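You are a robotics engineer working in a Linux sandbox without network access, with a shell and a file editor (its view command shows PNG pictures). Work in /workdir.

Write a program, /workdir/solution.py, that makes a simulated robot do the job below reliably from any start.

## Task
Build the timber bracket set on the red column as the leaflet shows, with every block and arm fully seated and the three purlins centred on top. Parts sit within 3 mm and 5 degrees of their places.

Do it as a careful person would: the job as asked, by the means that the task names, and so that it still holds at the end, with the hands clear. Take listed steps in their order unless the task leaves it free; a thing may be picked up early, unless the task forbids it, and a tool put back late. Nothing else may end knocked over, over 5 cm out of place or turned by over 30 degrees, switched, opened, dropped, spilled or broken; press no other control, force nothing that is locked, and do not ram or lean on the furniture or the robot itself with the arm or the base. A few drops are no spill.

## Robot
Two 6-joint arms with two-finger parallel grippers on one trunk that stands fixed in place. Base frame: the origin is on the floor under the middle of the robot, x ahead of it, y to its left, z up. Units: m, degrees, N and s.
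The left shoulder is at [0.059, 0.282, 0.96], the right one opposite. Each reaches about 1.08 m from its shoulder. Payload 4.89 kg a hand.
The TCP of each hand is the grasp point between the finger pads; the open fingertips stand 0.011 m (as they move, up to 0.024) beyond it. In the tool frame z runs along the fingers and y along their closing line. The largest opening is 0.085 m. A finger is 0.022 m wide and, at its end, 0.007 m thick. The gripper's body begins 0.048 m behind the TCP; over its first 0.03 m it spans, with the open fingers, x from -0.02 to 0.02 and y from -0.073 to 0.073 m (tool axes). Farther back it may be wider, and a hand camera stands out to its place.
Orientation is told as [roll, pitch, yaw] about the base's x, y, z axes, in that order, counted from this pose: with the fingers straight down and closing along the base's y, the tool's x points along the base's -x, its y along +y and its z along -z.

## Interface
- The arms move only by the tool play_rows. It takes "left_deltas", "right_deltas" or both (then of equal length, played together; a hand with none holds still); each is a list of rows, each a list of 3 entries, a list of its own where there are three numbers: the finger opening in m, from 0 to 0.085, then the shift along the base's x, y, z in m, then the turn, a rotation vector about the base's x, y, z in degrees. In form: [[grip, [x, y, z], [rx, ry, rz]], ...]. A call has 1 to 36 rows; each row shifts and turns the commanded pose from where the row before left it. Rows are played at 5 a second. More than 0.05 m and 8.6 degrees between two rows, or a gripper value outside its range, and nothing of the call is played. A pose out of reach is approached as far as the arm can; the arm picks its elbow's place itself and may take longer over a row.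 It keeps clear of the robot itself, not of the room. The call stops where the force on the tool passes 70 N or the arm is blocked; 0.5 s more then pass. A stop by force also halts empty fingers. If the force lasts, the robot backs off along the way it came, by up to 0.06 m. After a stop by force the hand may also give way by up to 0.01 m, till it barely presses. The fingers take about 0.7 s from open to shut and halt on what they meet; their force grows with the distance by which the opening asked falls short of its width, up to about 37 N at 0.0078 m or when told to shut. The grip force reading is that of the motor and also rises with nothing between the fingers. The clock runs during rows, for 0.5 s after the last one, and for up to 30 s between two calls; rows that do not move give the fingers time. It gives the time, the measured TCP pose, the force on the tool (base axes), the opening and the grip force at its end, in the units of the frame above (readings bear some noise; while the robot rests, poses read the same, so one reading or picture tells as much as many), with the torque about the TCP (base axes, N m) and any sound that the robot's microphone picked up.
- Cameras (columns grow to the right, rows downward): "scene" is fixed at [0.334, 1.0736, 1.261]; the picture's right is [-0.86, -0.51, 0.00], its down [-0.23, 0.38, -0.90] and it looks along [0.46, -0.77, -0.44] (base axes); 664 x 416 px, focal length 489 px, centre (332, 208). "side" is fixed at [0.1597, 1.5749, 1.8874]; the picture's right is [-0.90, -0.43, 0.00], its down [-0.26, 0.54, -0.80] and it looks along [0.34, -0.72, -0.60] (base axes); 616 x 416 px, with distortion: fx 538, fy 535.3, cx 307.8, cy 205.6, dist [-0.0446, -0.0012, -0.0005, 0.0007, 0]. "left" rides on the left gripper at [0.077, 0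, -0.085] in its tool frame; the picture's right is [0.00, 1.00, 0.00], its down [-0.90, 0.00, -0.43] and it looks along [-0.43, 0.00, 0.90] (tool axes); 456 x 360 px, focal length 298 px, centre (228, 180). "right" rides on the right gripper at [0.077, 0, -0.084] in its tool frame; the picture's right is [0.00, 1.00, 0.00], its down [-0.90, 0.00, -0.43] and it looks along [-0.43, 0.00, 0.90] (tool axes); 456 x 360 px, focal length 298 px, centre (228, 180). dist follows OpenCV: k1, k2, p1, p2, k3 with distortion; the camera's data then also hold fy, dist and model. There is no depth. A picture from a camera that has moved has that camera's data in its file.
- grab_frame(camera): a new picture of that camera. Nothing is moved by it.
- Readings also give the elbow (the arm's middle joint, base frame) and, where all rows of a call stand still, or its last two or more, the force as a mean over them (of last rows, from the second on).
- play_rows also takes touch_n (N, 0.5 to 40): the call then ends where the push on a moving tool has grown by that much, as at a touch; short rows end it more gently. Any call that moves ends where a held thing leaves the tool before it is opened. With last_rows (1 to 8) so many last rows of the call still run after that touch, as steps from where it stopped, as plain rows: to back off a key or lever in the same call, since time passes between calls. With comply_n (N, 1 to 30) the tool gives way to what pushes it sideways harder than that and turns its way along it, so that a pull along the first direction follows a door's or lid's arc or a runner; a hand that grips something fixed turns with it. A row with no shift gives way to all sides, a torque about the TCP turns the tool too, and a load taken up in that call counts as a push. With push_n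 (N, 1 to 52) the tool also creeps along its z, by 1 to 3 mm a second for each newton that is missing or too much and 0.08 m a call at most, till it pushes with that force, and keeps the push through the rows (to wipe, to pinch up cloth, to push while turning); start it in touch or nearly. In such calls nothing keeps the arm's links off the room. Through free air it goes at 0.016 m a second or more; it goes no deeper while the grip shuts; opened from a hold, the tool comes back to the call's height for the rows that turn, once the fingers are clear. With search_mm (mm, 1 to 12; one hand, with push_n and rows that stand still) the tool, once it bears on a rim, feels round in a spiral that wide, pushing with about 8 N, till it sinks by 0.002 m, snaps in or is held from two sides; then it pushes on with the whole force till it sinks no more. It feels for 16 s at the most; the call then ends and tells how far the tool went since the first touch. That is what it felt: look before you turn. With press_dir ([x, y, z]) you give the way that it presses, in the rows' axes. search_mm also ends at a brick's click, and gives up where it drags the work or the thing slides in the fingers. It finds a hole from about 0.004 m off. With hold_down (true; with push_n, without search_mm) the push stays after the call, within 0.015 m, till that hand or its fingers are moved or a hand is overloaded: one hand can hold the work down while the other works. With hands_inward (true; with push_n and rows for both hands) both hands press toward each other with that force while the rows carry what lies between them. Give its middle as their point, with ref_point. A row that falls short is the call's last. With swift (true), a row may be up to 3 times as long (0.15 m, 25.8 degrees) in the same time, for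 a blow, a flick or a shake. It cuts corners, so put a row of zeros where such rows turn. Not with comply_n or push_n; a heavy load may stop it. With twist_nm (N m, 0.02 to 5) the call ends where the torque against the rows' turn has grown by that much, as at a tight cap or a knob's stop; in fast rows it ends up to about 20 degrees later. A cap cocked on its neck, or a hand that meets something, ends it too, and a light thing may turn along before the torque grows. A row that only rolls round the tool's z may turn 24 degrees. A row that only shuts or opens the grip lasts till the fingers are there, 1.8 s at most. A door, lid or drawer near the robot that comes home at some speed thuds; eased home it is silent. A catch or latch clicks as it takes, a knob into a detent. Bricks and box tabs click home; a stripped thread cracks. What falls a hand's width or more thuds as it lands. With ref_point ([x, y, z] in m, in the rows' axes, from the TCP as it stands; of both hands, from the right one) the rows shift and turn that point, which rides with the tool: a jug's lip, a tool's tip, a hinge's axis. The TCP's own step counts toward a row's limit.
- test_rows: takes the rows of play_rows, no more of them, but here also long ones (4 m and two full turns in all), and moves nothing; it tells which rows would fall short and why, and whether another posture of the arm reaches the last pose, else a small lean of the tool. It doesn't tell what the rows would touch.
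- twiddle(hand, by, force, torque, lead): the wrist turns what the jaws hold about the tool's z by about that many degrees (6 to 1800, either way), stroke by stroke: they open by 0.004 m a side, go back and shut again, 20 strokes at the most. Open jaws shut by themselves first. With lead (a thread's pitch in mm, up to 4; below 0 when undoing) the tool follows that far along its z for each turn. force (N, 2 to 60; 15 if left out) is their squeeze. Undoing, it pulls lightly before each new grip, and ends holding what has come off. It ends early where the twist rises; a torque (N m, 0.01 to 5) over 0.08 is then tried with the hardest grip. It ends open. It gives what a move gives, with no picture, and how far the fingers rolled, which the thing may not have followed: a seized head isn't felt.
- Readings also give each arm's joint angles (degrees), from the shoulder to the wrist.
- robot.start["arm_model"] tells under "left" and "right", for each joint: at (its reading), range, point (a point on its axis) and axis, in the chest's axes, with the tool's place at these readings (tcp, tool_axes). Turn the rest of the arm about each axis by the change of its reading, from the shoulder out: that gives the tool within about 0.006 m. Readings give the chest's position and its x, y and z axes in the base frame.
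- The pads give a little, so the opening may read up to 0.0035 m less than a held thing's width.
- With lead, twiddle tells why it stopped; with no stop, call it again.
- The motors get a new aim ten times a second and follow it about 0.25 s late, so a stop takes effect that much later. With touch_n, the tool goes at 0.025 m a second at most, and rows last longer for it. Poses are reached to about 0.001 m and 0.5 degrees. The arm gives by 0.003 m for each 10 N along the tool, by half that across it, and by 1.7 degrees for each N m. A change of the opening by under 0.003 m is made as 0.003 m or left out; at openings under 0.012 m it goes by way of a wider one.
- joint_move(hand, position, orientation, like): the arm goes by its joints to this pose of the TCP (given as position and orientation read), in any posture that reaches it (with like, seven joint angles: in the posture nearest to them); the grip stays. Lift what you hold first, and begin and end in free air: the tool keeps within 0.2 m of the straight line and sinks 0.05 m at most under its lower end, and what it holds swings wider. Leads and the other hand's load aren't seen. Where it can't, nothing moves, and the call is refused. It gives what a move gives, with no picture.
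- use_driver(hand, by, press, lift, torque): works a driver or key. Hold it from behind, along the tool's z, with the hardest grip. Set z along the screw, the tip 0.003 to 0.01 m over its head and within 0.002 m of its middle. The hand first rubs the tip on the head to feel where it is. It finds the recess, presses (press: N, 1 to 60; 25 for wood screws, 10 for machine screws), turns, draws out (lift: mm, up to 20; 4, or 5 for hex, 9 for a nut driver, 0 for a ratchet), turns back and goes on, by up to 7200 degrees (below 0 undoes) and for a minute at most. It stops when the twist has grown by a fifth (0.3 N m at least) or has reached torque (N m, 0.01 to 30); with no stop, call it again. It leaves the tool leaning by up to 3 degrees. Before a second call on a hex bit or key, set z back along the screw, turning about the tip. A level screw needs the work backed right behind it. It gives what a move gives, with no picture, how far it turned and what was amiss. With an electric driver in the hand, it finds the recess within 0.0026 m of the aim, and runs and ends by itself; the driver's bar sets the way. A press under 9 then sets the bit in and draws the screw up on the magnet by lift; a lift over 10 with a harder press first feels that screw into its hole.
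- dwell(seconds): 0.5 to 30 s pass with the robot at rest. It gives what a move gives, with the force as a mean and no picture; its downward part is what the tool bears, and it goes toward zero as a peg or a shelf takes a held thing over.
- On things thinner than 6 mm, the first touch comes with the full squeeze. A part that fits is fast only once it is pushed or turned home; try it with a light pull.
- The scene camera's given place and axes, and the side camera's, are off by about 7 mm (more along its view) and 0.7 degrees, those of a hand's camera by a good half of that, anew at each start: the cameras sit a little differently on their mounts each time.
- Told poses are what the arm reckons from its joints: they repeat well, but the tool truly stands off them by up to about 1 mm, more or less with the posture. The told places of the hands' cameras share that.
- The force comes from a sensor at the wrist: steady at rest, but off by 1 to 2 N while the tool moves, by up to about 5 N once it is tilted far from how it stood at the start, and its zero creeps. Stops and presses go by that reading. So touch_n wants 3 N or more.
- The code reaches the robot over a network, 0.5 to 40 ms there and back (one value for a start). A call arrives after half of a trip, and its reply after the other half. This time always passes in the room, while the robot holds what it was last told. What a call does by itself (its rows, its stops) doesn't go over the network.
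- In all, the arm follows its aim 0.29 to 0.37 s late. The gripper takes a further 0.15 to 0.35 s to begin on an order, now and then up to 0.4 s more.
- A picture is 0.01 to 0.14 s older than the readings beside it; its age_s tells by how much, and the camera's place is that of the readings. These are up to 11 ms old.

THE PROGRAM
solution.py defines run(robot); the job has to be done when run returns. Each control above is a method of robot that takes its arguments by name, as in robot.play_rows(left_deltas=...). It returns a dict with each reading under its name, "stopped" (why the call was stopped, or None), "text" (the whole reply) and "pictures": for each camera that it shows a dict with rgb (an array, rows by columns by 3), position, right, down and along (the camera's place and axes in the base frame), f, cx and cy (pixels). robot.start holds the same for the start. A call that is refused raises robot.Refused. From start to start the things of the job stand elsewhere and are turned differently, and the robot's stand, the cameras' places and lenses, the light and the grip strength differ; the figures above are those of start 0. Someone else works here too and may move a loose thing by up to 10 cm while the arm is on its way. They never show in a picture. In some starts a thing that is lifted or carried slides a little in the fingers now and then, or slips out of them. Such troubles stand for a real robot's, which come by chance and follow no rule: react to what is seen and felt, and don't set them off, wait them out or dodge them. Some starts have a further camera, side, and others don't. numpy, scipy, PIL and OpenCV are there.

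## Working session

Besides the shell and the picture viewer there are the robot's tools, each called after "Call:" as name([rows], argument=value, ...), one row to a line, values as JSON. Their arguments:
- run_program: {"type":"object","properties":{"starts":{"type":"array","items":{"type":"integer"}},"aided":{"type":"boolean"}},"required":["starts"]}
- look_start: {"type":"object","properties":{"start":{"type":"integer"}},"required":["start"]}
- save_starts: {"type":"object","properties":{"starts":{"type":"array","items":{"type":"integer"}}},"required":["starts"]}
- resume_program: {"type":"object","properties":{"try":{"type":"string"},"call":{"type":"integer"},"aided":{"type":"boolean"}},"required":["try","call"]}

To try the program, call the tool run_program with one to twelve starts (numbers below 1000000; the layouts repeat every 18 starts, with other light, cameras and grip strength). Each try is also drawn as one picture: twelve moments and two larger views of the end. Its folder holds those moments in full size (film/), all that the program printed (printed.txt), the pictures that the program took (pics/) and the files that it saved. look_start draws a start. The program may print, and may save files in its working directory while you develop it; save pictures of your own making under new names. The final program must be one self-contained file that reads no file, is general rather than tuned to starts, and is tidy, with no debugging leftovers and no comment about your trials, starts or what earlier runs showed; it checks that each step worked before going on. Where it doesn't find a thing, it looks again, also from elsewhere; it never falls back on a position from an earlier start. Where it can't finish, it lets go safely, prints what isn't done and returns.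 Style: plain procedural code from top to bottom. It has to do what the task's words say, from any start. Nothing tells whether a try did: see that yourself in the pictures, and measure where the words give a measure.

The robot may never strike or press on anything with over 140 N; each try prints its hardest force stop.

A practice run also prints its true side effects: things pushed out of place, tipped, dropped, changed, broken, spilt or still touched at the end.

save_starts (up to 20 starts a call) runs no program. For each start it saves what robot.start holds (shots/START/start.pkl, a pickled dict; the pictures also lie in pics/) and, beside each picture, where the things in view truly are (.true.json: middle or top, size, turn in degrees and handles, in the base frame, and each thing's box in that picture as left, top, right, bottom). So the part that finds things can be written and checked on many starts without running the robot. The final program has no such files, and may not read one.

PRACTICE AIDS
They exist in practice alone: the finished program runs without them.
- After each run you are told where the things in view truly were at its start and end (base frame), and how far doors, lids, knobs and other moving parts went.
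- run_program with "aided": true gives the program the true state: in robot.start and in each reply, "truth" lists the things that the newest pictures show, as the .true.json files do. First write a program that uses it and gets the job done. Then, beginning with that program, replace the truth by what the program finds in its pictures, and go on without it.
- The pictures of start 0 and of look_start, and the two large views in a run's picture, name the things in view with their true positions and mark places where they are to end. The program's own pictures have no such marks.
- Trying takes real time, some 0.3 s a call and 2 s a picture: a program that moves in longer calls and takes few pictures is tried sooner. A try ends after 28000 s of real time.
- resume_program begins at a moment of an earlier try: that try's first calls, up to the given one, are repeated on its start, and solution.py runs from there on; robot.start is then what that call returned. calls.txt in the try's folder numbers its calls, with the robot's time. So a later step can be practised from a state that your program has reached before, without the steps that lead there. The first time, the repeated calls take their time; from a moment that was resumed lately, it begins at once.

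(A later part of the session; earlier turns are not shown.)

Call:
run_program(starts=[9,3,12])

```text
start 9: the program ran to its end; ended at 115 s after 57 calls; force stops 0; side effects: bracket cap is still touched; picture: runs/014_start9/film.png
truly, at the start (base frame, m): large cap block middle [0.903, 0.416, 0.759], turned 85.0 degrees; short bracket arm middle [0.719, 0.183, 0.758], turned -179.0 degrees; crossing bracket arm middle [0.664, -0.007, 0.758], turned -74.0 degrees; cross slotted block middle [0.672, -0.351, 0.751], turned 157.0 degrees; cross slotted block middle [0.801, -0.187, 0.751], turned -31.0 degrees; bearing block middle [1.004, -0.158, 0.751], turned 21.0 degrees; bearing block middle [0.874, -0.344, 0.751], turned 135.0 degrees; long bracket arm middle [0.82, 0.329, 0.759], turned 5.0 degrees; short bracket arm middle [0.67, -0.228, 0.758], turned -95.0 degrees; short bracket arm middle [0.898, 0.127, 0.758], turned -52.0 degrees; beaked cross beam middle [0.74, 0.41, 0.755], turned -12.0 degrees; bearing block middle [0.781, -0.306, 0.751], turned 152.0 degrees; bearing block middle [0.608, -0.146, 0.751], turned 104.0 degrees; bearing block middle [0.859, -0.064, 0.751], turned -82.0 degrees; bearing block middle [0.595, -0.083, 0.751], turned -18.0 degrees; bearing block middle [0.756, -0.059, 0.751], turned 155.0 degrees
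truly, at the end (base frame, m): large cap block middle [0.77, 0.061, 0.859], turned -90.0 degrees; short bracket arm middle [0.719, 0.183, 0.758], turned -179.0 degrees; crossing bracket arm middle [0.664, -0.007, 0.758], turned -74.0 degrees; cross slotted block middle [0.672, -0.351, 0.751], turned 157.0 degrees; cross slotted block middle [0.801, -0.187, 0.751], turned -31.0 degrees; bearing block middle [1.004, -0.158, 0.751], turned 21.0 degrees; bearing block middle [0.874, -0.344, 0.751], turned 135.0 degrees; long bracket arm middle [0.82, 0.329, 0.759], turned 5.0 degrees; short bracket arm middle [0.67, -0.228, 0.758], turned -95.0 degrees; short bracket arm middle [0.898, 0.127, 0.758], turned -52.0 degrees; beaked cross beam middle [0.74, 0.41, 0.755], turned -12.0 degrees; bearing block middle [0.781, -0.306, 0.751], turned 152.0 degrees; bearing block middle [0.608, -0.146, 0.751], turned 104.0 degrees; bearing block middle [0.859, -0.064, 0.751], turned -82.0 degrees; bearing block middle [0.595, -0.083, 0.751], turned -18.0 degrees; bearing block middle [0.756, -0.059, 0.751], turned 155.0 degrees
solution.py:1235: RuntimeWarning: invalid value encountered in sqrt
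  _explore(); say("explored", world.column.pose[:3, 3], missing_kinds(), [np.sqrt(np.diag(world.doubt))[a.eye_entry] for a in world.arms.values()])
the cap block has shifted in the fingers
built 0 pictures 25

start 3: the program ran to its end; ended at 567 s after 375 calls; force stops 0; side effects: none; picture: runs/014_start3/film.png
truly, at the start (base frame, m): large cap block middle [0.888, 0.532, 0.759], turned 37.0 degrees; short bracket arm middle [0.703, 0.295, 0.758], turned -147.0 degrees; crossing bracket arm middle [0.657, 0.103, 0.759], turned -80.0 degrees; cross slotted block middle [0.648, -0.179, 0.751], turned -139.0 degrees; cross slotted block middle [0.749, 0.039, 0.751], turned -152.0 degrees; bearing block middle [0.633, -0.056, 0.751], turned 60.0 degrees; bearing block middle [0.67, -0.279, 0.751], turned -31.0 degrees; long bracket arm middle [0.749, 0.415, 0.759], turned 0.0 degrees; short bracket arm middle [0.883, 0.261, 0.758], turned 122.0 degrees; short bracket arm middle [0.913, 0.072, 0.758], turned -170.0 degrees; beaked cross beam middle [0.773, 0.719, 0.755], turned 9.0 degrees; bearing block middle [0.772, -0.157, 0.751], turned -154.0 degrees; bearing block middle [0.976, -0.161, 0.751], turned -30.0 degrees; bearing block middle [0.801, -0.254, 0.751], turned 107.0 degrees; bearing block middle [0.934, -0.306, 0.751], turned 85.0 degrees; bearing block middle [0.749, -0.068, 0.751], turned 38.0 degrees
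truly, at the end (base frame, m): large cap block middle [0.77, 0.16, 0.819], turned -89.0 degrees; short bracket arm middle [0.77, 0.159, 0.842], turned 91.0 degrees; crossing bracket arm middle [0.77, 0.16, 0.842], turned 1.0 degrees; cross slotted block middle [0.708, 0.158, 0.865], turned -179.0 degrees; cross slotted block middle [0.832, 0.161, 0.865], turned 1.0 degrees; bearing block middle [0.771, 0.097, 0.865], turned -89.0 degrees; bearing block middle [0.67, -0.279, 0.751], turned -31.0 degrees; long bracket arm middle [0.77, 0.16, 0.886], turned 91.0 degrees; short bracket arm middle [0.832, 0.161, 0.886], turned 91.0 degrees; short bracket arm middle [0.708, 0.158, 0.886], turned 91.0 degrees; beaked cross beam middle [0.77, 0.16, 0.883], turned 1.0 degrees; bearing block middle [0.772, -0.157, 0.751], turned -154.0 degrees; bearing block middle [0.976, -0.161, 0.751], turned -30.0 degrees; bearing block middle [0.801, -0.254, 0.751], turned 107.0 degrees; bearing block middle [0.934, -0.306, 0.751], turned 85.0 degrees; bearing block middle [0.769, 0.222, 0.865], turned 91.0 degrees
solution.py:1235: RuntimeWarning: invalid value encountered in sqrt
  _explore(); say("explored", world.column.pose[:3, 3], missing_kinds(), [np.sqrt(np.diag(world.doubt))[a.eye_entry] for a in world.arms.values()])
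built 11 pictures 150

start 12: the program ran to its end; ended at 742 s after 436 calls; force stops 0; side effects: none; picture: runs/014_start12/film.png
truly, at the start (base frame, m): large cap block middle [0.915, 0.426, 0.759], turned -98.0 degrees; short bracket arm middle [0.63, 0.028, 0.758], turned 95.0 degrees; crossing bracket arm middle [0.684, -0.114, 0.758], turned -166.0 degrees; cross slotted block middle [0.798, -0.253, 0.751], turned -87.0 degrees; cross slotted block middle [0.902, -0.012, 0.751], turned -51.0 degrees; bearing block middle [0.727, -0.37, 0.751], turned 12.0 degrees; bearing block middle [0.939, -0.154, 0.751], turned -96.0 degrees; long bracket arm middle [0.796, 0.345, 0.759], turned -2.0 degrees; short bracket arm middle [0.956, -0.098, 0.758], turned 175.0 degrees; short bracket arm middle [0.647, -0.311, 0.758], turned -63.0 degrees; beaked cross beam middle [0.701, 0.41, 0.755], turned 174.0 degrees; bearing block middle [0.841, -0.104, 0.751], turned 4.0 degrees; bearing block middle [0.739, -0.248, 0.751], turned -175.0 degrees; bearing block middle [0.635, -0.425, 0.751], turned 91.0 degrees; bearing block middle [0.786, -0.415, 0.751], turned -30.0 degrees; bearing block middle [0.991, -0.252, 0.751], turned 57.0 degrees
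truly, at the end (base frame, m): large cap block middle [0.77, 0.059, 0.819], turned 90.0 degrees; short bracket arm middle [0.77, 0.06, 0.842], turned -90.0 degrees; crossing bracket arm middle [0.77, 0.06, 0.843], turned -1.0 degrees; cross slotted block middle [0.708, 0.06, 0.866], turned 90.0 degrees; cross slotted block middle [0.832, 0.059, 0.865], turned -90.0 degrees; bearing block middle [0.727, -0.37, 0.751], turned 12.0 degrees; bearing block middle [0.94, -0.158, 0.751], turned -111.0 degrees; long bracket arm middle [0.796, 0.345, 0.759], turned -2.0 degrees; short bracket arm middle [0.912, -0.086, 0.75], turned 157.0 degrees; short bracket arm middle [0.832, 0.059, 0.886], turned -90.0 degrees; beaked cross beam middle [0.701, 0.41, 0.755], turned 174.0 degrees; bearing block middle [0.771, 0.122, 0.866], turned -91.0 degrees; bearing block middle [0.739, -0.248, 0.751], turned -175.0 degrees; bearing block middle [0.635, -0.425, 0.751], turned 91.0 degrees; bearing block middle [0.786, -0.415, 0.751], turned -30.0 degrees; bearing block middle [0.991, -0.252, 0.751], turned 57.0 degrees
solution.py:1235: RuntimeWarning: invalid value encountered in sqrt
  _explore(); say("explored", world.column.pose[:3, 3], missing_kinds(), [np.sqrt(np.diag(world.doubt))[a.eye_entry] for a in world.arms.values()])
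a short arm slipped out of the fingers
no short arm was found
no short arm was found
no short arm was found
built 8 pictures 182
```

```bash
cd /workdir; ls; ls dev dev/src runs | head -120; wc dev/src/*.py; cat dev/mk.sh
```

```text
dev
pics
runs
shots
solution.py
start0
dev:
a.png
all0.png
all1.png
all2.png
b.png
base.py
c.png
col.py
exp2.pkl
fake.py
fit.pkl
fitgeo.py
geo.pkl
geo.py
mk.sh
o1.txt
o2.txt
off.py
q.py
sheet.py
src
t1.py
t2.py
t3.py
t4.py
t5.py
t6.py
t7.py
t8.py
t_grip.py
truecam.py
w0.pkl
w1.pkl
w10.pkl
w11.pkl
w12.pkl
w13.pkl
w14.pkl
w15.pkl
w2.pkl
w3.pkl
w4.pkl
w5.pkl
w6.pkl
w7.pkl
w8.pkl
w9.pkl

dev/src:
a.py
b.py
c.py
collect.py
d.py
e.py
z.py

runs:
002_start3
003_start0
004_start0
005_start0
006_start0
007_start0
008_start0
009_start0
009_start1
009_start2
009_start3
010_start10
010_start11
010_start12
010_start13
010_start14
010_start15
010_start4
010_start5
010_start6
010_start7
010_start8
010_start9
011_start0
012_start0
013_start0
014_start12
014_start3
014_start9
  207  1192  8251 dev/src/a.py
  315  1890 15384 dev/src/b.py
  203  1344 10842 dev/src/c.py
   59   461  3305 dev/src/collect.py
  205  1348 10344 dev/src/d.py
  257  1216 10606 dev/src/e.py
   54   404  3435 dev/src/z.py
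 1300  7855 62167 total
#!/bin/bash
cd /workdir/dev/src; cat a.py b.py c.py d.py e.py > /workdir/solution.py
[ "$1" = final ] || cat z.py >> /workdir/solution.py
[ -n "$2" ] && echo "$2" >> /workdir/solution.py
python3 -m py_compile /workdir/solution.py; rm -rf /workdir/__pycache__
```

```bash
cd /workdir; cat dev/src/a.py
```

```text
"""Builds the timber bracket set on the red column, in the leaflet's order.

All parts are found and followed in the hand cameras by fitting their edges. Each part is
held just over its joint, lined up by pictures and then lowered without pressing on the
loose stack. Lengths are in mm, angles in degrees; a pose is a 4 x 4 matrix in the base frame.
"""
from itertools import islice, product
from types import SimpleNamespace

import cv2
import numpy as np
from scipy.linalg import block_diag
from scipy.spatial import ConvexHull, cKDTree
from scipy.spatial.distance import cdist
from scipy.spatial.transform import Rotation

SIDE = {"left": 1, "right": -1}
DOWN = np.diag([-1.0, 1.0, -1.0])
RAD = np.pi / 180
world = SimpleNamespace()


class Trouble(Exception):
    """A step that did not work."""


# ---------------------------------------------------------------- poses

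def turn(x=0, y=0, z=0):
    return Rotation.from_euler("xyz", [x, y, z], degrees=True).as_matrix()


def frame(rotation=np.eye(3), place=(0, 0, 0)):
    pose = np.eye(4)
    pose[:3, :3], pose[:3, 3] = rotation, place
    return pose


def inverse(pose):
    return frame(pose[:3, :3].T, -pose[:3, :3].T @ pose[:3, 3])


def apply(pose, points):
    return points @ pose[:3, :3].T + pose[:3, 3]


def moved(pose, change):
    """The pose shifted by change[:3] and turned about its own origin by the vector change[3:]."""
    spin = cv2.Rodrigues(np.asarray(change[3:], float) * RAD)[0]
    return frame(spin @ pose[:3, :3], pose[:3, 3] + change[:3])


def difference(goal, pose):
    """The change that moves pose to goal."""
    spin = Rotation.from_matrix(goal[:3, :3] @ pose[:3, :3].T).as_rotvec(degrees=True)
    return np.r_[goal[:3, 3] - pose[:3, 3], spin]


def raised(pose, height):
    return frame(pose[:3, :3], pose[:3, 3] + [0, 0, height])


def yaw_of(pose):
    return np.arctan2(pose[1, 0], pose[0, 0]) / RAD


def wrap(angle, period=360):
    return (angle + period / 2) % period - period / 2


def unit(vectors):
    return vectors / np.maximum(np.linalg.norm(vectors, axis=-1, keepdims=True), 1e-9)


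# ---------------------------------------------------------------- shapes
# A shape is a list of convex pieces. Its origin is the middle of its underside, and x runs
# along its length or its slot.

def box(x0, x1, y0, y1, z0, z1):
    return np.array([[x, y, z] for x in (x0, x1) for y in (y0, y1) for z in (z0, z1)], float)


def bar(profile):
    return np.array([[x, y, z] for x, z in profile for y in (-10, 10)], float)


def both_ends(*pieces):
    return [piece * [end, 1, 1] for piece in pieces for end in (1, -1)]


def arm_shape(half, tenon, notch_up):
    curve = [(half - 34 + 34 * np.sin(a), 18.5 * (1 - np.cos(a))) for a in np.linspace(0, np.pi / 2, 9)]
    web = box(-10.3, 10.3, -10, 10, 0, 15) + [0, 0, 0 if notch_up else 15]
    return [web] + both_ends(bar([(10.3, 30), (10.3, 0), *curve, (half, 30)]),
                             box(tenon - 5, tenon + 5, -5, 5, 30, 37))


def block_shape(half, foot, waist, floor, height, crossed):
    body = np.vstack([box(-foot, foot, -foot, foot, 0, 0), box(-half, half, -half, half, waist, floor)])
    ear = box(10.3 if crossed else -half, half, 10.3, half, floor, height)
    ears = [ear, ear * [1, -1, 1]]
    return [body] + (both_ends(*ears) if crossed else ears)


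def beam_shape():
    beak = bar([(72.3, 0), (95, 0), (115, 16.5), (103, 30), (72.3, 30)])
    return [box(-72.3, 72.3, -10, 10, 15, 30)] + both_ends(beak, box(10.3, 51.7, -10, 10, 0, 15))


def column_shape():
    drum = np.array([[r * np.cos(a), r * np.sin(a), z] for a in np.arange(40) * np.pi / 20
                     for r, z in ((30, 11), (30, 52), (27, 60))])
    return [box(-65, 65, -65, 65, 0, 11), drum, box(-9, 9, -9, 9, 60, 71)]


SHAPES = {
    "column": column_shape(),
    "cap block": block_shape(28, 20, 15, 24, 39, True),
    "bearing block": block_shape(17, 12.5, 9, 14, 23, False),
    "cross slotted block": block_shape(19, 14, 9, 14, 23, True),
    "short arm": arm_shape(77, 62, True),
    "crossing arm": arm_shape(77, 62, False),
    "long arm": arm_shape(135, 120, True),
    "beam": beam_shape(),
    "short purlin": [box(-95, 95, -10, 10, 0, 20)],
    "long purlin": [box(-150, 150, -10, 10, 0, 20)],
}

# The leaflet's order: the kind, its x, y, z and yaw on the column, and how deep its joint is.
STEPS = [
    ("cap block", 0, 0, 60, 0, 11),
    ("short arm", 0, 0, 84, 90, 15),
    ("crossing arm", 0, 0, 84, 0, 30),
    *[("bearing block", 0, y, 114, 90, 7) for y in (62, -62)],
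    *[("cross slotted block", x, 0, 114, 0, 7) for x in (62, -62)],
    *[("short arm", x, 0, 128, 90, 9) for x in (62, -62)],
    ("long arm", 0, 0, 128, 90, 9),
    ("beam", 0, 0, 128, 0, 30),
    *[("bearing block", end * x, end * y, 158, 90, 7) for x, y in ((62, 62), (62, -62), (0, 120)) for end in (1, -1)],
    *[("short purlin", x, 0, 172, 90, 9) for x in (62, -62)],
    ("long purlin", 0, 0, 172, 90, 9),
]


def solid_of(pieces):
    """The bounding planes of all pieces, and where each piece's planes begin."""
    planes = [np.unique(ConvexHull(piece).equations.round(5) + 0.0, axis=0) for piece in pieces]
    return SimpleNamespace(planes=np.vstack(planes), corners=np.vstack(pieces),
                           starts=np.cumsum([0] + [len(p) for p in planes[:-1]]))


def inside(solid, points):
    depth = points @ solid.planes[:, :3].T + solid.planes[:, 3]
    return (np.maximum.reduceat(depth, solid.starts, axis=-1) < 1e-3).any(-1)


def model_of(pieces):
    """A shape with points along its edges, for pictures, and through its body, for clearance."""
    model, samples = solid_of(pieces), []
    for piece in pieces:
        hull = ConvexHull(piece)
        for face, neighbours in enumerate(hull.neighbors):
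            for other in neighbours[neighbours > face]:
                normals = hull.equations[[face, other], :3]
                if normals[0] @ normals[1] < 0.99999:
                    a, b = piece[np.intersect1d(hull.simplices[face], hull.simplices[other])]
                    count = max(1, int(np.linalg.norm(b - a) / 1.3))
                    samples += [[a + (b - a) * (k + 0.5) / count, unit(b - a), *normals] for k in range(count)]
    point, along, one, two = np.array(samples).transpose(1, 0, 2)
    angles = (np.arange(36)[:, None] + 0.5) * 10 * RAD
    ring = one[:, None] * np.cos(angles) + np.cross(along, one)[:, None] * np.sin(angles)
    filled = inside(model, point[:, None] + 0.1 * ring).sum(1)
    smooth = (one * two).sum(1) > 0.93
    keep = np.where(smooth, filled <= 19, (filled < 36) & (filled != 18))
    model.edges = [part[keep] for part in (point, along, one, two, smooth)]
    model.low, model.high = model.corners.min(0), model.corners.max(0)
    axes = [np.linspace(a, b, int((b - a) / 7) + 2) for a, b in zip(model.low, model.high)]
    grid = np.stack(np.meshgrid(*axes), -1).reshape(-1, 3)
    model.body = np.vstack([grid[inside(model, grid)], point[keep][::4], model.corners])
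    return model


MODELS = {kind: model_of(pieces) for kind, pieces in SHAPES.items()}


def likenesses(kind):
    """The turns about its own middle that leave a part looking the same."""
    middle = frame(place=(MODELS[kind].low + MODELS[kind].high) / 2)
    yaws = range(0, 360, 90 if kind in ("cap block", "cross slotted block") else 180)
    rolls = range(0, 360, 90 if "purlin" in kind else 360)
    return [middle @ frame(turn(x=roll, z=yaw)) @ inverse(middle) for yaw in yaws for roll in rolls]


def fingertip(opening):
    """How far the fingertips stand beyond the TCP."""
    return 24 - 13 * (opening / 85) ** 2


def gripper_boxes(opening):
    """Fingers, knuckles, body and camera in the tool frame, as (lowest, highest) corners."""
    half, tip = opening / 2, fingertip(opening)
    finger = [((-11, half, tip - 12), (11, half + 7.5, tip)),
              ((-11.5, half, tip - 40), (11.5, half + 13, tip - 12)),
              ((-15, half, tip - 62), (15, half + 29, tip - 39)),
              ((-20, half - 4, -110), (20, max(62, half + 31), -43))]
    mirrored = [((a[0], -b[1], a[2]), (b[0], -a[1], b[2])) for a, b in finger]
    return np.array(finger + mirrored + [((-39, -42, -250), (39, 42, -66)), ((38, -17, -122), (97, 17, -76))])
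```

```bash
cd /workdir; cat dev/src/b.py
```

```text
# ---------------------------------------------------------------- pictures

def tcp(hand):
    place = 1000 * np.array(world.reply[hand + "_position"])
    return frame(turn(*world.reply[hand + "_orientation"]) @ DOWN, place)


def opening_of(hand):
    return 1000 * world.reply[hand + "_grip_width"]


def view_of(hand, picture):
    """A picture with its edge strength in eight directions, and the fingers that stand in it."""
    image = cv2.GaussianBlur(picture["rgb"].astype(np.float32), (0, 0), 0.6)
    dx, dy = (cv2.Sobel(image, -1, a, 1 - a) / 8 for a in (1, 0))
    slopes = np.array([np.linalg.norm(dx * np.cos(a) + dy * np.sin(a), axis=2)
                       for a in np.arange(8, dtype=np.float32) * np.float32(np.pi / 8)])
    strong = 5 + 2 * np.median(slopes[0])
    edges = np.clip((slopes - 1.5 * np.roll(slopes, 4, 0)) / strong, 0, 1)
    fingers = [box(a[0] - 1, b[0] + 1, a[1] - 0.3, b[1] + 0.3, a[2], b[2] + 1)
               for a, b in gripper_boxes(opening_of(hand))[:8]]
    return SimpleNamespace(hand=hand, tool=tcp(hand), image=image, edges=edges, strong=strong, f=picture["f"],
                           centre=np.array([picture["cx"], picture["cy"]]) - 0.5,
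                           size=np.array(image.shape[1::-1]), fingers=solid_of(fingers), colours=None)


def snapshot(hand):
    return view_of(hand, world.robot.grab_frame(camera=hand)["pictures"][hand])


def camera_of(view):
    arm = world.arms[view.hand]
    return moved(view.tool, arm.sway) @ arm.eye


def pixels(view, points):
    """Where points, given in the camera's frame, fall in the picture."""
    return view.f * points[..., :2] / np.maximum(points[..., 2:], 1) + view.centre


def in_picture(view, spots, border=5):
    return ((spots > border) & (spots < view.size - 1 - border)).all(-1)


def hidden(view, points, blockers):
    """Which of the camera-frame points lie behind a blocker, a (solid, pose in that frame)."""
    covered = np.zeros(len(points), bool)
    spots, length = pixels(view, points), np.linalg.norm(points, axis=1)
    for solid, pose in blockers:
        outline = pixels(view, apply(pose, solid.corners))
        near = np.flatnonzero(~covered & ((spots > outline.min(0)) & (spots < outline.max(0))).all(1))
        normals = solid.planes[:, :3] @ pose[:3, :3].T
        facing = (points[near] / length[near, None]) @ normals.T
        cut = (normals @ pose[:3, 3] - solid.planes[:, 3] - 0.02) / np.where(facing == 0, 1e-9, facing)
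        enter = np.maximum.reduceat(np.where(facing < 0, cut, 0), solid.starts, axis=1)
        leave = np.minimum.reduceat(np.where(facing < 0, np.inf, cut), solid.starts, axis=1)
        covered[near] = ((enter < leave) & (enter < length[near, None] - 0.3)).any(1)
    return covered


def blockers_in(view, shown):
    """The fingers and the (kind, camera-frame pose) things shown, as blockers."""
    return [(view.fingers, inverse(world.arms[view.hand].eye))] + [(MODELS[k], pose) for k, pose in shown]


def trace(view, points, along):
    """The pixels of camera-frame edge points, and the edges' normals in the picture."""
    spots = pixels(view, points)
    return spots, unit(pixels(view, points + 0.1 * along) - spots)[:, ::-1] * [1, -1]


def outlines_of(view, shown, others=()):
    """For each (kind, camera-frame pose), the edge points in sight and how far to trust each."""
    blockers, outlines = blockers_in(view, [*shown, *others]), []
    for kind, pose in shown:
        point, along, one, two, smooth = MODELS[kind].edges
        sight = inverse(pose)[:3, 3] - point
        front, back = (sight * one).sum(1) > 0, (sight * two).sum(1) > 0
        seen = apply(pose, point)
        keep = np.flatnonzero(np.where(smooth, front != back, front | back) & (seen[:, 2] > 25)
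                              & in_picture(view, pixels(view, seen)))
        keep = keep[~hidden(view, seen[keep], blockers)]
        spots, normals = trace(view, seen[keep], along[keep] @ pose[:3, :3].T)
        outward = pixels(view, apply(pose, point[keep] + 0.1 * (one + two)[keep])) - spots
        outlines.append(SimpleNamespace(
            point=point[keep], along=along[keep], spots=spots, normals=normals,
            rim=(front != back)[keep] * np.sign((outward * normals).sum(1)),
            span=np.minimum(1, 0.13 * view.f / seen[keep, 2] * 4)))
    spots, normals = np.vstack([o.spots for o in outlines]), np.vstack([o.normals for o in outlines])
    clear = np.ones(len(spots))
    pairs = cKDTree(spots).query_pairs(3.2, output_type="ndarray").T
    for a, b in (pairs, pairs[::-1]):
        clear[a[np.abs(((spots[b] - spots[a]) * normals[a]).sum(1)) > 0.5]] = 0.1
    for outline, part in zip(outlines, np.split(clear, np.cumsum([len(o.spots) for o in outlines]))):
        outline.clear = part
    return outlines


def best_shift(view, outline, reach):
    """The shift in pixels that lays an outline best on the picture's edges, and how well."""
    every = slice(None, None, 1 + len(outline.spots) // 300)
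    spots, normals = outline.spots[every], outline.normals[every]
    shifts = np.mgrid[-reach:reach + 1, -reach:reach + 1].reshape(2, -1).T
    bins = np.round(np.arctan2(normals[:, 1], normals[:, 0]) * 8 / np.pi).astype(int) % 8
    at = np.clip(np.round(spots).astype(int)[:, None] + shifts, 0, view.size - 1)
    match = view.edges[bins[:, None], at[..., 1], at[..., 0]].mean(0) - 0.0005 * np.linalg.norm(shifts, axis=1)
    return shifts[match.argmax()], match.max()


def nearest_edges(view, spots, normals, reach):
    """For each spot the distance along its normal to the likeliest edge, and that edge's strength."""
    steps = np.arange(-reach - 1.5, reach + 1.6, 0.5)
    line = spots[:, None] + normals[:, None] * steps[:, None]
    beside = normals[:, None, ::-1] * [1, -1]
    profile = sum(cv2.remap(view.image, (line + k * beside).astype(np.float32), None, cv2.INTER_CUBIC,
                            borderMode=cv2.BORDER_REPLICATE) for k in (-1, 0, 1)) / 3
    slope = np.linalg.norm(profile[:, 2:] - profile[:, :-2], axis=2)
    before, peak, after, steps = slope[:, :-2], slope[:, 1:-1], slope[:, 2:], steps[2:-2]
    merit = np.sqrt(peak) * ((peak > before) & (peak >= after)) * np.exp(-(steps / reach) ** 2)
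    best = np.arange(len(spots)), merit.argmax(1)
    bend = np.minimum(before[best] - 2 * peak[best] + after[best], -1e-6)
    offset = steps[best[1]] + np.clip(0.25 * (before[best] - after[best]) / bend, -0.5, 0.5)
    return offset, np.minimum(peak[best] / view.strong, 1) ** 2 * (merit[best] > 0)


def fit(view, camera, outline, pose, doubt):
    """Moves a pose, within the covariance doubt, till its outline lies on the picture's edges.

    Gives the fitted pose, the share of the outline that found an edge, and the measurement:
    an information matrix and its pull on the pose that was given.
    """
    spread = 2.5 * np.sqrt(np.linalg.eigvalsh(doubt[:3, :3])[-1]) * view.f
    reach = int(min(30, spread / np.linalg.norm(pose[:3, 3] - camera[:3, 3])))
    shift = best_shift(view, outline, reach)[0] if reach > 3 else np.zeros(2)
    change = np.zeros(6)
    for search in (4, 4, 3, 2, 2, 2):
        fitted = moved(pose, change)
        local = inverse(camera) @ fitted
        points = apply(local, outline.point)
        spots, normals = trace(view, points, outline.along @ local[:3, :3].T)
        offset, strength = nearest_edges(view, spots + shift, normals, search)
        trust = strength * np.maximum(0, 1 - (offset / search) ** 2) ** 2 / (1 + (3 * offset / search) ** 2)
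        slope = np.c_[view.f * normals, -(normals * (spots - view.centre)).sum(1)] / points[:, 2:]
        slope = slope @ camera[:3, :3].T
        rows = np.c_[slope, np.cross(outline.point @ fitted[:3, :3].T, slope) * RAD, outline.rim]
        weighted = rows * (trust * outline.clear * outline.span)[:, None] / 0.6 ** 2
        info, pull = weighted.T @ rows, weighted.T @ (offset + normals @ shift)
        swell = info[:6, 6] / (info[6, 6] + 1 / 0.2 ** 2)  # glare and blur move the whole rim a little
        info, pull = info[:6, :6] - np.outer(swell, info[6, :6]), pull[:6] - swell * pull[6]
        pull = pull + info @ change
        change = doubt @ np.linalg.solve(np.eye(6) + info @ doubt, pull)
        shift = np.zeros(2)
    floor = np.linalg.inv(np.eye(6) + info * 0.03 ** 2)
    weight = outline.span * (0.4 + 0.6 * outline.clear)
    return SimpleNamespace(pose=moved(pose, change), change=change, info=floor @ info, pull=floor @ pull,
                           support=weight @ (strength * (np.abs(offset) < 1)) / weight.sum(), size=weight.sum())


# ---------------------------------------------------------------- what is known
# One covariance holds each camera's place on its hand, each arm's error of the moment (its sway)
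# and every thing's pose. A held thing's pose is kept in the tool frame.

def spread_of(*sigmas):
    return np.diag(np.square(sigmas, dtype=float))


MOUNT = spread_of(3, 3, 4, 0.5, 0.5, 0.5)
SWAY = spread_of(0.5, 0.5, 0.4, 0.08, 0.08, 0.08)
ON_BENCH = spread_of(2, 2, 0, 0, 0, 3)
LEEWAY = {"fixed": spread_of(0, 0, 0, 0, 0, 0), "loose": spread_of(1.5, 1.5, 0, 0, 0, 2),
          "built": spread_of(0.6, 0.6, 0.6, 1, 1, 1.5), "held": spread_of(2, 0.2, 2, 0.2, 4, 0.2)}


def begin(robot):
    world.robot, world.reply, world.arms = robot, robot.start, {}
    entries = (slice(k, k + 6) for k in range(0, 999, 6))
    for hand in SIDE:
        picture = robot.start["pictures"][hand]
        axes = Rotation.from_matrix(np.c_[picture["right"], picture["down"], picture["along"]]).as_matrix()
        world.arms[hand] = SimpleNamespace(
            eye=inverse(tcp(hand)) @ frame(axes, 1000 * np.array(picture["position"])), sway=np.zeros(6),
            eye_entry=next(entries), sway_entry=next(entries), looked_from=tcp(hand), held=None, tint=None)
    world.things = [SimpleNamespace(kind=kind, state="lost", pose=np.eye(4), entry=next(entries))
                    for kind in ["column"] + [step[0] for step in STEPS]]
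    world.column, world.bench, world.rise = world.things[0], 740, np.zeros(GRID.shape[:2])
    doubt_all()


def doubt_all():
    world.doubt = block_diag(*[MOUNT, SWAY] * 2, *[ON_BENCH] * len(world.things))
    heights = [thing.entry.start + 2 for thing in world.things]
    world.doubt[np.ix_(heights, heights)] += 4 ** 2


def things(*states):
    return [thing for thing in world.things if thing.state in states]


def standing():
    return things("fixed", "loose", "built")


def tool_of(hand):
    """Where the tool truly stands."""
    return moved(tcp(hand), world.arms[hand].sway)


def pose_of(thing):
    return tool_of(thing.hand) @ thing.pose if thing.state == "held" else thing.pose


def lever(pose, pivot):
    """The change of a pose that comes with a change of the pivot that carries it."""
    rows = np.eye(6)
    rows[:3, 3:] = np.cross(np.eye(3), pose[:3, 3] - pivot[:3, 3]).T * RAD
    return rows


def axes_of(pose):
    return block_diag(pose[:3, :3], pose[:3, :3])


def restate(thing, state, pose, rows, doubt):
    """Gives a thing a new pose, whose error is rows times all present errors plus a doubt of its own."""
    change = np.eye(len(world.doubt))
    change[thing.entry] = rows
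    world.doubt = change @ world.doubt @ change.T
    world.doubt[thing.entry, thing.entry] += doubt
    thing.state, thing.pose = state, pose


def note_standing(thing, state, pose, doubt):
    """Notes that a thing rests at this pose; its height is as well known as the column's."""
    rows = np.zeros((6, len(world.doubt)))
    rows[2, world.column.entry.start + 2] = 1
    if thing.state == "held":
        world.arms[thing.hand].held = None
    restate(thing, state, pose, rows, doubt)


def note_held(thing, hand):
    """Notes that a thing is gripped: the pads centre it and lay its sides along themselves."""
    arm, tool, model = world.arms[hand], tool_of(hand), MODELS[thing.kind]
    rows = np.zeros((6, len(world.doubt)))
    rows[:, thing.entry], rows[:, arm.sway_entry] = axes_of(tool).T, -axes_of(tool).T @ lever(thing.pose, tool)
    rows[1::2] = 0
    pose = inverse(tool) @ thing.pose
    across = pose[:3, np.abs(pose[1, :3]).argmax()]
    pose = moved(pose, np.r_[0, 0, 0, np.cross(across, [0, np.sign(across[1]), 0]) / RAD])
    pose[1, 3] -= apply(pose, (model.low + model.high) / 2)[1]
    restate(thing, "held", pose, rows, spread_of(0.6, 0.2, 0.2, 0.2, 0.3, 0.25))
    arm.held, thing.hand = thing, hand


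def measure(view, slack=0):
    """Fits every thing in sight; slack widens the search while the cameras' mounts are unsure."""
    arm = world.arms[view.hand]
    travel = difference(view.tool, arm.looked_from)
    kept = 0.97 * np.exp(-np.linalg.norm(travel[:3]) / 400 - np.linalg.norm(travel[3:]) / 200)
    arm.sway, arm.looked_from = kept * arm.sway, view.tool
    world.doubt[arm.sway_entry] *= kept
    world.doubt[:, arm.sway_entry] *= kept
    world.doubt[arm.sway_entry, arm.sway_entry] += (1 - kept ** 2) * SWAY
    camera, fits = camera_of(view), []
    near = [t for t in world.things if t is arm.held
            or t.state not in ("held", "lost") and np.linalg.norm(t.pose[:3, 3] - camera[:3, 3]) < 520]
    shown = [(thing.kind, inverse(camera) @ pose_of(thing)) for thing in near]
    for thing, outline in zip(near, outlines_of(view, shown) if near else []):
        if outline.span.sum() < 20:
            continue
        pose, rows = pose_of(thing), np.zeros((6, len(world.doubt)))
        rows[:, arm.eye_entry] = -lever(pose, camera) @ axes_of(camera)
        if thing is arm.held:
            rows[:, thing.entry] = axes_of(view.tool)
        else:
            rows[:, thing.entry], rows[:, arm.sway_entry] = np.eye(6), -lever(pose, view.tool)
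        doubt, leeway = rows @ world.doubt @ rows.T, rows[:, thing.entry] @ LEEWAY[thing.state] @ rows[:, thing.entry].T
        found = fit(view, camera, outline, pose, doubt + leeway + spread_of(slack, slack, slack, 0, 0, 0))
        unmoved = doubt @ np.linalg.solve(np.eye(6) + found.info @ doubt, found.pull)
        found.thing, found.rows, found.surprise = thing, rows, found.pull @ (found.change - unmoved)
        fits.append(found)
    return fits


def learn(fits):
    """Brings all estimates in line with these fits of one picture."""
    if not fits:
        return
    info, pull = sum(f.rows.T @ f.info @ f.rows for f in fits), sum(f.rows.T @ f.pull for f in fits)
    doubt = np.linalg.solve(np.eye(len(info)) + world.doubt @ info, world.doubt)
    world.doubt = (doubt + doubt.T) / 2
    change = world.doubt @ pull
    for arm in world.arms.values():
        arm.eye, arm.sway = arm.eye @ moved(np.eye(4), change[arm.eye_entry]), arm.sway + change[arm.sway_entry]
    for thing in world.things:
        thing.pose = moved(thing.pose, change[thing.entry])
    world.bench = world.column.pose[2, 3]


def look(hand):
    """Takes a picture and learns from it. Gives the fits of the things in sight."""
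    fits = measure(snapshot(hand))
    good = [found for found in fits if found.support > 0.6]
    for found in good:
        if found.surprise > 25:
            world.doubt[found.thing.entry, found.thing.entry] += LEEWAY[found.thing.state]
    learn(good)
    return fits


def seen(thing, fits):
    """The thing's fit, if the picture bears it out."""
    return next((found for found in fits if found.thing is thing and found.support > 0.6), None)
```

```bash
cd /workdir; cat dev/src/c.py
```

```text
# ---------------------------------------------------------------- finding the parts

CELL = 2.5
GRID = np.stack(np.meshgrid(np.arange(450, 1300, CELL), np.arange(-700, 1050, CELL), indexing="ij"), -1)


def hues(image):
    red, green, blue = np.moveaxis(np.log(image + 4), -1, 0)
    return np.stack([red - green, blue - green])


def balance_colours(views):
    """Takes the bench, which fills most of these pictures, as each camera's colour reference."""
    for hand, arm in world.arms.items():
        hue = hues(np.vstack([view.image[:200:3, ::3] for view in views if view.hand == hand]))
        arm.tint = np.median(hue[:, hue[0] < np.median(hue[0])], axis=1)


def colours(view):
    """Per pixel: whether it is in plain sight, and shows bench, wood, red paint or orange wood."""
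    if view.colours is None:
        rays = np.stack(np.meshgrid(*(np.arange(0, n, 4) + 1.5 for n in view.size)), -1)
        points = 999 * np.dstack([(rays - view.centre) / view.f, np.ones(rays.shape[:2])]).reshape(-1, 3)
        tall = [(t.kind, inverse(camera_of(view)) @ t.pose) for t in things("fixed", "built")]
        blockers = blockers_in(view, tall)
        covered = [cv2.dilate(hidden(view, points, some).reshape(rays.shape[:2]).astype(np.uint8), np.ones((n, n)))
                   for some, n in ((blockers[:1], 9), (blockers[1:], 3))]
        clear = cv2.resize(sum(covered), tuple(view.size)) == 0
        red, blue = hues(view.image) - world.arms[view.hand].tint[:, None, None]
        bench = (red < 0.17) & (red + blue < 0.19)
        wood = ~bench & ((red - blue > 0.21) | (view.image[..., 0] > 235))
        classes = [clear, bench, wood, (red > 0.68) & (blue > -0.08), (red > 0.66) & (blue < -0.08)]
        view.colours = (np.dstack(classes) & clear[..., None]).astype(np.uint8)
    return view.colours


def plan_view(views, height, every=1):
    """For the grid's cells at this height: how many views see them, and in which colours."""
    cells = GRID[::every, ::every]
    points, total = np.dstack([cells, np.full(cells.shape[:2], height)]), 0
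    for view in views:
        spots = pixels(view, apply(inverse(camera_of(view)), points)).astype(np.float32)
        total = total + cv2.remap(colours(view), spots, None, cv2.INTER_NEAREST)
    bench, wood, paint, orange = np.moveaxis(total[..., 1:] / np.maximum(total[..., :1], 1), -1, 0)
    return SimpleNamespace(seen=total[..., 0], bench=bench, wood=wood, paint=paint, orange=orange)


def patches(mask, least):
    """The connected patches of a mask with at least so many cells, as masks, largest first."""
    count, labels, stats, _ = cv2.connectedComponentsWithStats(mask.astype(np.uint8), connectivity=4)
    return [labels == k for k in 1 + np.argsort(-stats[1:, 4]) if stats[k, 4] >= least]


def resting(kind, rotation, place):
    """The pose of a part that lies on the bench, so turned, with its middle over place."""
    corners = MODELS[kind].corners @ rotation.T
    middle = rotation @ (MODELS[kind].low + MODELS[kind].high) / 2
    return frame(rotation, [place[0] - middle[0], place[1] - middle[1], world.bench - corners[:, 2].min()])


def best_guess(views, guesses, leeway=2):
    """Of these (kind, pose) guesses the one whose edges fit best in the nearest views, refined."""
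    place = np.mean([pose[:3, 3] for _, pose in guesses], axis=0)
    others = [t for t in standing() if np.linalg.norm(t.pose[:3, 3] - place) < 250]
    kind, pose = guesses[0]

    def sight(view, kind, pose):
        local = inverse(camera_of(view))
        return outlines_of(view, [(kind, local @ pose)], [(t.kind, local @ t.pose) for t in others])[0]

    views = [v for v in views if np.linalg.norm(camera_of(v)[:2, 3] - place[:2]) < 330]
    views = sorted(views, key=lambda view: -sight(view, kind, pose).span.sum())[:3]
    ranked = []
    for kind, pose in guesses:
        seen = [(view, outline) for view in views if (outline := sight(view, kind, pose)).span.sum() > 15]
        if seen:
            ranked.append((np.mean([best_shift(view, outline, 2 * leeway)[1] for view, outline in seen]), kind, pose, seen))
    results = []
    for _, kind, pose, seen in sorted(ranked, key=lambda entry: -entry[0])[:6]:
        fits = [fit(view, camera_of(view), outline, pose, spread_of(leeway, leeway, 0, 0, 0, 5)) for view, outline in seen]
        sizes = [found.size for found in fits]
        support = np.average([found.support for found in fits], weights=sizes)
        results.append(SimpleNamespace(kind=kind, support=support, merit=(support - 0.6) * sum(sizes),
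                                       pose=moved(pose, np.average([f.change for f in fits], axis=0, weights=sizes))))
    return max(results, key=lambda result: result.merit, default=None)


def find_column(views):
    """Finds the bench's height, at which the views agree most on the wood, and the red column."""
    heights, agreed = np.arange(640, 860, 8), []
    for height in heights:
        top = plan_view(views, height, 4)
        agreed.append(((top.wood > 0.8) & (top.seen > 1)).sum() / (1 + ((top.wood > 0) & (top.bench > 0)).sum()))
    near, agreed = np.abs(heights - heights[np.argmax(agreed)]) <= 16, np.array(agreed)
    world.bench = np.average(heights[near], weights=agreed[near] - agreed[near].min()) - 13
    top = plan_view(views, world.bench + 40)
    for patch in patches((top.paint > 0.5) & (top.seen > 1), 100)[:3]:
        place = GRID[patch].mean(0)
        found = best_guess(views, [("column", resting("column", turn(z=yaw), place)) for yaw in range(-45, 45, 5)], 4)
        if found and found.support > 0.4:
            return note_standing(world.column, "fixed", found.pose, ON_BENCH)
    raise Trouble("the red column was not found")


def footprints(patch, top, sizes):
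    """For each (length, width) the rectangle that covers a patch best: (merit, middle, yaw)."""
    cells = np.argwhere(patch)
    middle, size = (cells.min(0) + cells.max(0)) / 2, int(np.linalg.norm(np.ptp(cells, axis=0))) + 12
    wood = top.wood * cv2.dilate(patch.astype(np.uint8), np.ones((5, 5)))
    layers, best = np.dstack([wood, top.bench]).astype(np.float32), {}
    for yaw in np.arange(0, 180, 1.5 if size > 45 else 7.5):
        axes = turn(z=yaw)[:2, :2]
        corner = middle - axes @ [size / 2, size / 2]
        square = cv2.warpAffine(layers, np.c_[axes, corner][::-1], (size, size), flags=cv2.WARP_INVERSE_MAP | 1)
        for length, width in sizes:
            span = np.round([length / CELL, width / CELL]).astype(int)
            inner, outer = (cv2.boxFilter(square, -1, tuple(span + grow), normalize=False,
                                          borderType=cv2.BORDER_CONSTANT) for grow in (0, 8))
            ring = (span + 8).prod() - span.prod()
            merit = 3 * inner[..., 0] - 2 * span.prod() - 0.3 * (outer - inner)[..., 0]
            merit[outer[..., 1] < 0.25 * ring] = 0
            at = np.array(np.unravel_index(merit.argmax(), merit.shape))[::-1] - (1 - span % 2) / 2
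            if merit.max() > best.get((length, width), (0.3 * span.prod(),))[0]:
                best[length, width] = merit.max(), GRID[0, 0] + CELL * (corner + axes @ at), yaw
    return best


def covers(thing, margin):
    """The grid's cells under a thing."""
    model, local = MODELS[thing.kind], apply(thing.pose, MODELS[thing.kind].corners)[:, :2]
    hull = cv2.convexHull(np.round((local - GRID[0, 0])[:, ::-1] / CELL).astype(np.int32))
    mask = cv2.fillConvexPoly(np.zeros(GRID.shape[:2], np.uint8), hull, 1)
    return cv2.dilate(mask, np.ones((2 * int(margin / CELL) + 1,) * 2)) > 0


def missing_kinds():
    return sorted({thing.kind for thing in things("lost")})


def identify(views, top, patch, lies):
    """The missing part that explains a patch of wood best, or None."""
    orange = top.orange[patch].mean() > 0.3
    options = [(kind, lie, tuple(np.ptp(MODELS[kind].corners @ lie.T, axis=0)[:2].round()))
               for kind in missing_kinds() if orange == (kind == "cross slotted block") for lie in lies]
    covering, guesses = footprints(patch, top, {size for _, _, size in options}), []
    for kind, lie, size in options:
        if size in covering and covering[size][0] > 0.7 * max(c[0] for c in covering.values()):
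            _, place, yaw = covering[size]
            yaws = range(0, 180 if lie[2, 2] > 0.9 else 360, 180 if size[0] > 100 else 15)
            guesses += [(kind, resting(kind, turn(z=yaw + more) @ lie, place)) for more in yaws]
    return best_guess(views, guesses) if guesses else None


def find_parts(views, lies):
    """Adds the missing parts that lie on the bench in these views; lies are the ways they may lie."""
    top = plan_view(views, world.bench + 13)
    wood = (top.wood > 0.8) & (top.seen > 0)
    for thing in things("loose"):
        wood &= ~covers(thing, 5)
    wood = cv2.morphologyEx(wood.astype(np.uint8), cv2.MORPH_OPEN, np.ones((3, 3)))
    waiting, named = [patch for patch in patches(wood, 60) if patch.sum() < 5000], []
    while missing_kinds():
        waiting += [patch for patch, found in named if found.kind not in missing_kinds()]
        named = [(patch, found) for patch, found in named if found.kind in missing_kinds()]
        named += [(patch, found) for patch in waiting if (found := identify(views, top, patch, lies))]
        named.sort(key=lambda entry: entry[1].support)
        if not named or named[-1][1].support < 0.7:
            return
        patch, found = named.pop()
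        thing = next(thing for thing in things("lost") if thing.kind == found.kind)
        note_standing(thing, "loose", found.pose, ON_BENCH)
        waiting = patches(patch & ~covers(thing, 5), 60)


def adjust(views):
    """Fits the cameras' mounts and all things to these views, twice over so that first errors do not stick."""
    for slack in (3, 1):
        doubt_all()
        for view in views:
            learn([found for found in measure(view, slack) if found.support > 0.6])
    for view in views:
        view.colours = None


def chart_bench(views):
    """Notes the free bench. Whatever else stands on it counts as a slope that rises like the leaflet."""
    top = plan_view(views, world.bench)
    free = top.bench > 0.2
    for thing in standing():
        free |= covers(thing, 10)
    free = cv2.morphologyEx(free.astype(np.uint8), cv2.MORPH_CLOSE, np.ones((5, 5)))
    world.free = cv2.morphologyEx(free, cv2.MORPH_OPEN, np.ones((9, 9))) > 0
    row = np.arange(len(GRID))[:, None]
    last = np.maximum.accumulate(np.where(world.free, row, -1))
    rise = np.where((last < 0) | world.free, 0, np.minimum(10 + 1.3 * CELL * (row - last), 260))
    world.rise = cv2.dilate(rise, np.ones((3, 3)))


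def cell_of(points):
    cells = np.clip(np.round((points[..., :2] - GRID[0, 0]) / CELL).astype(int), 0, np.array(GRID.shape[:2]) - 1)
    return cells[..., 0], cells[..., 1]
```

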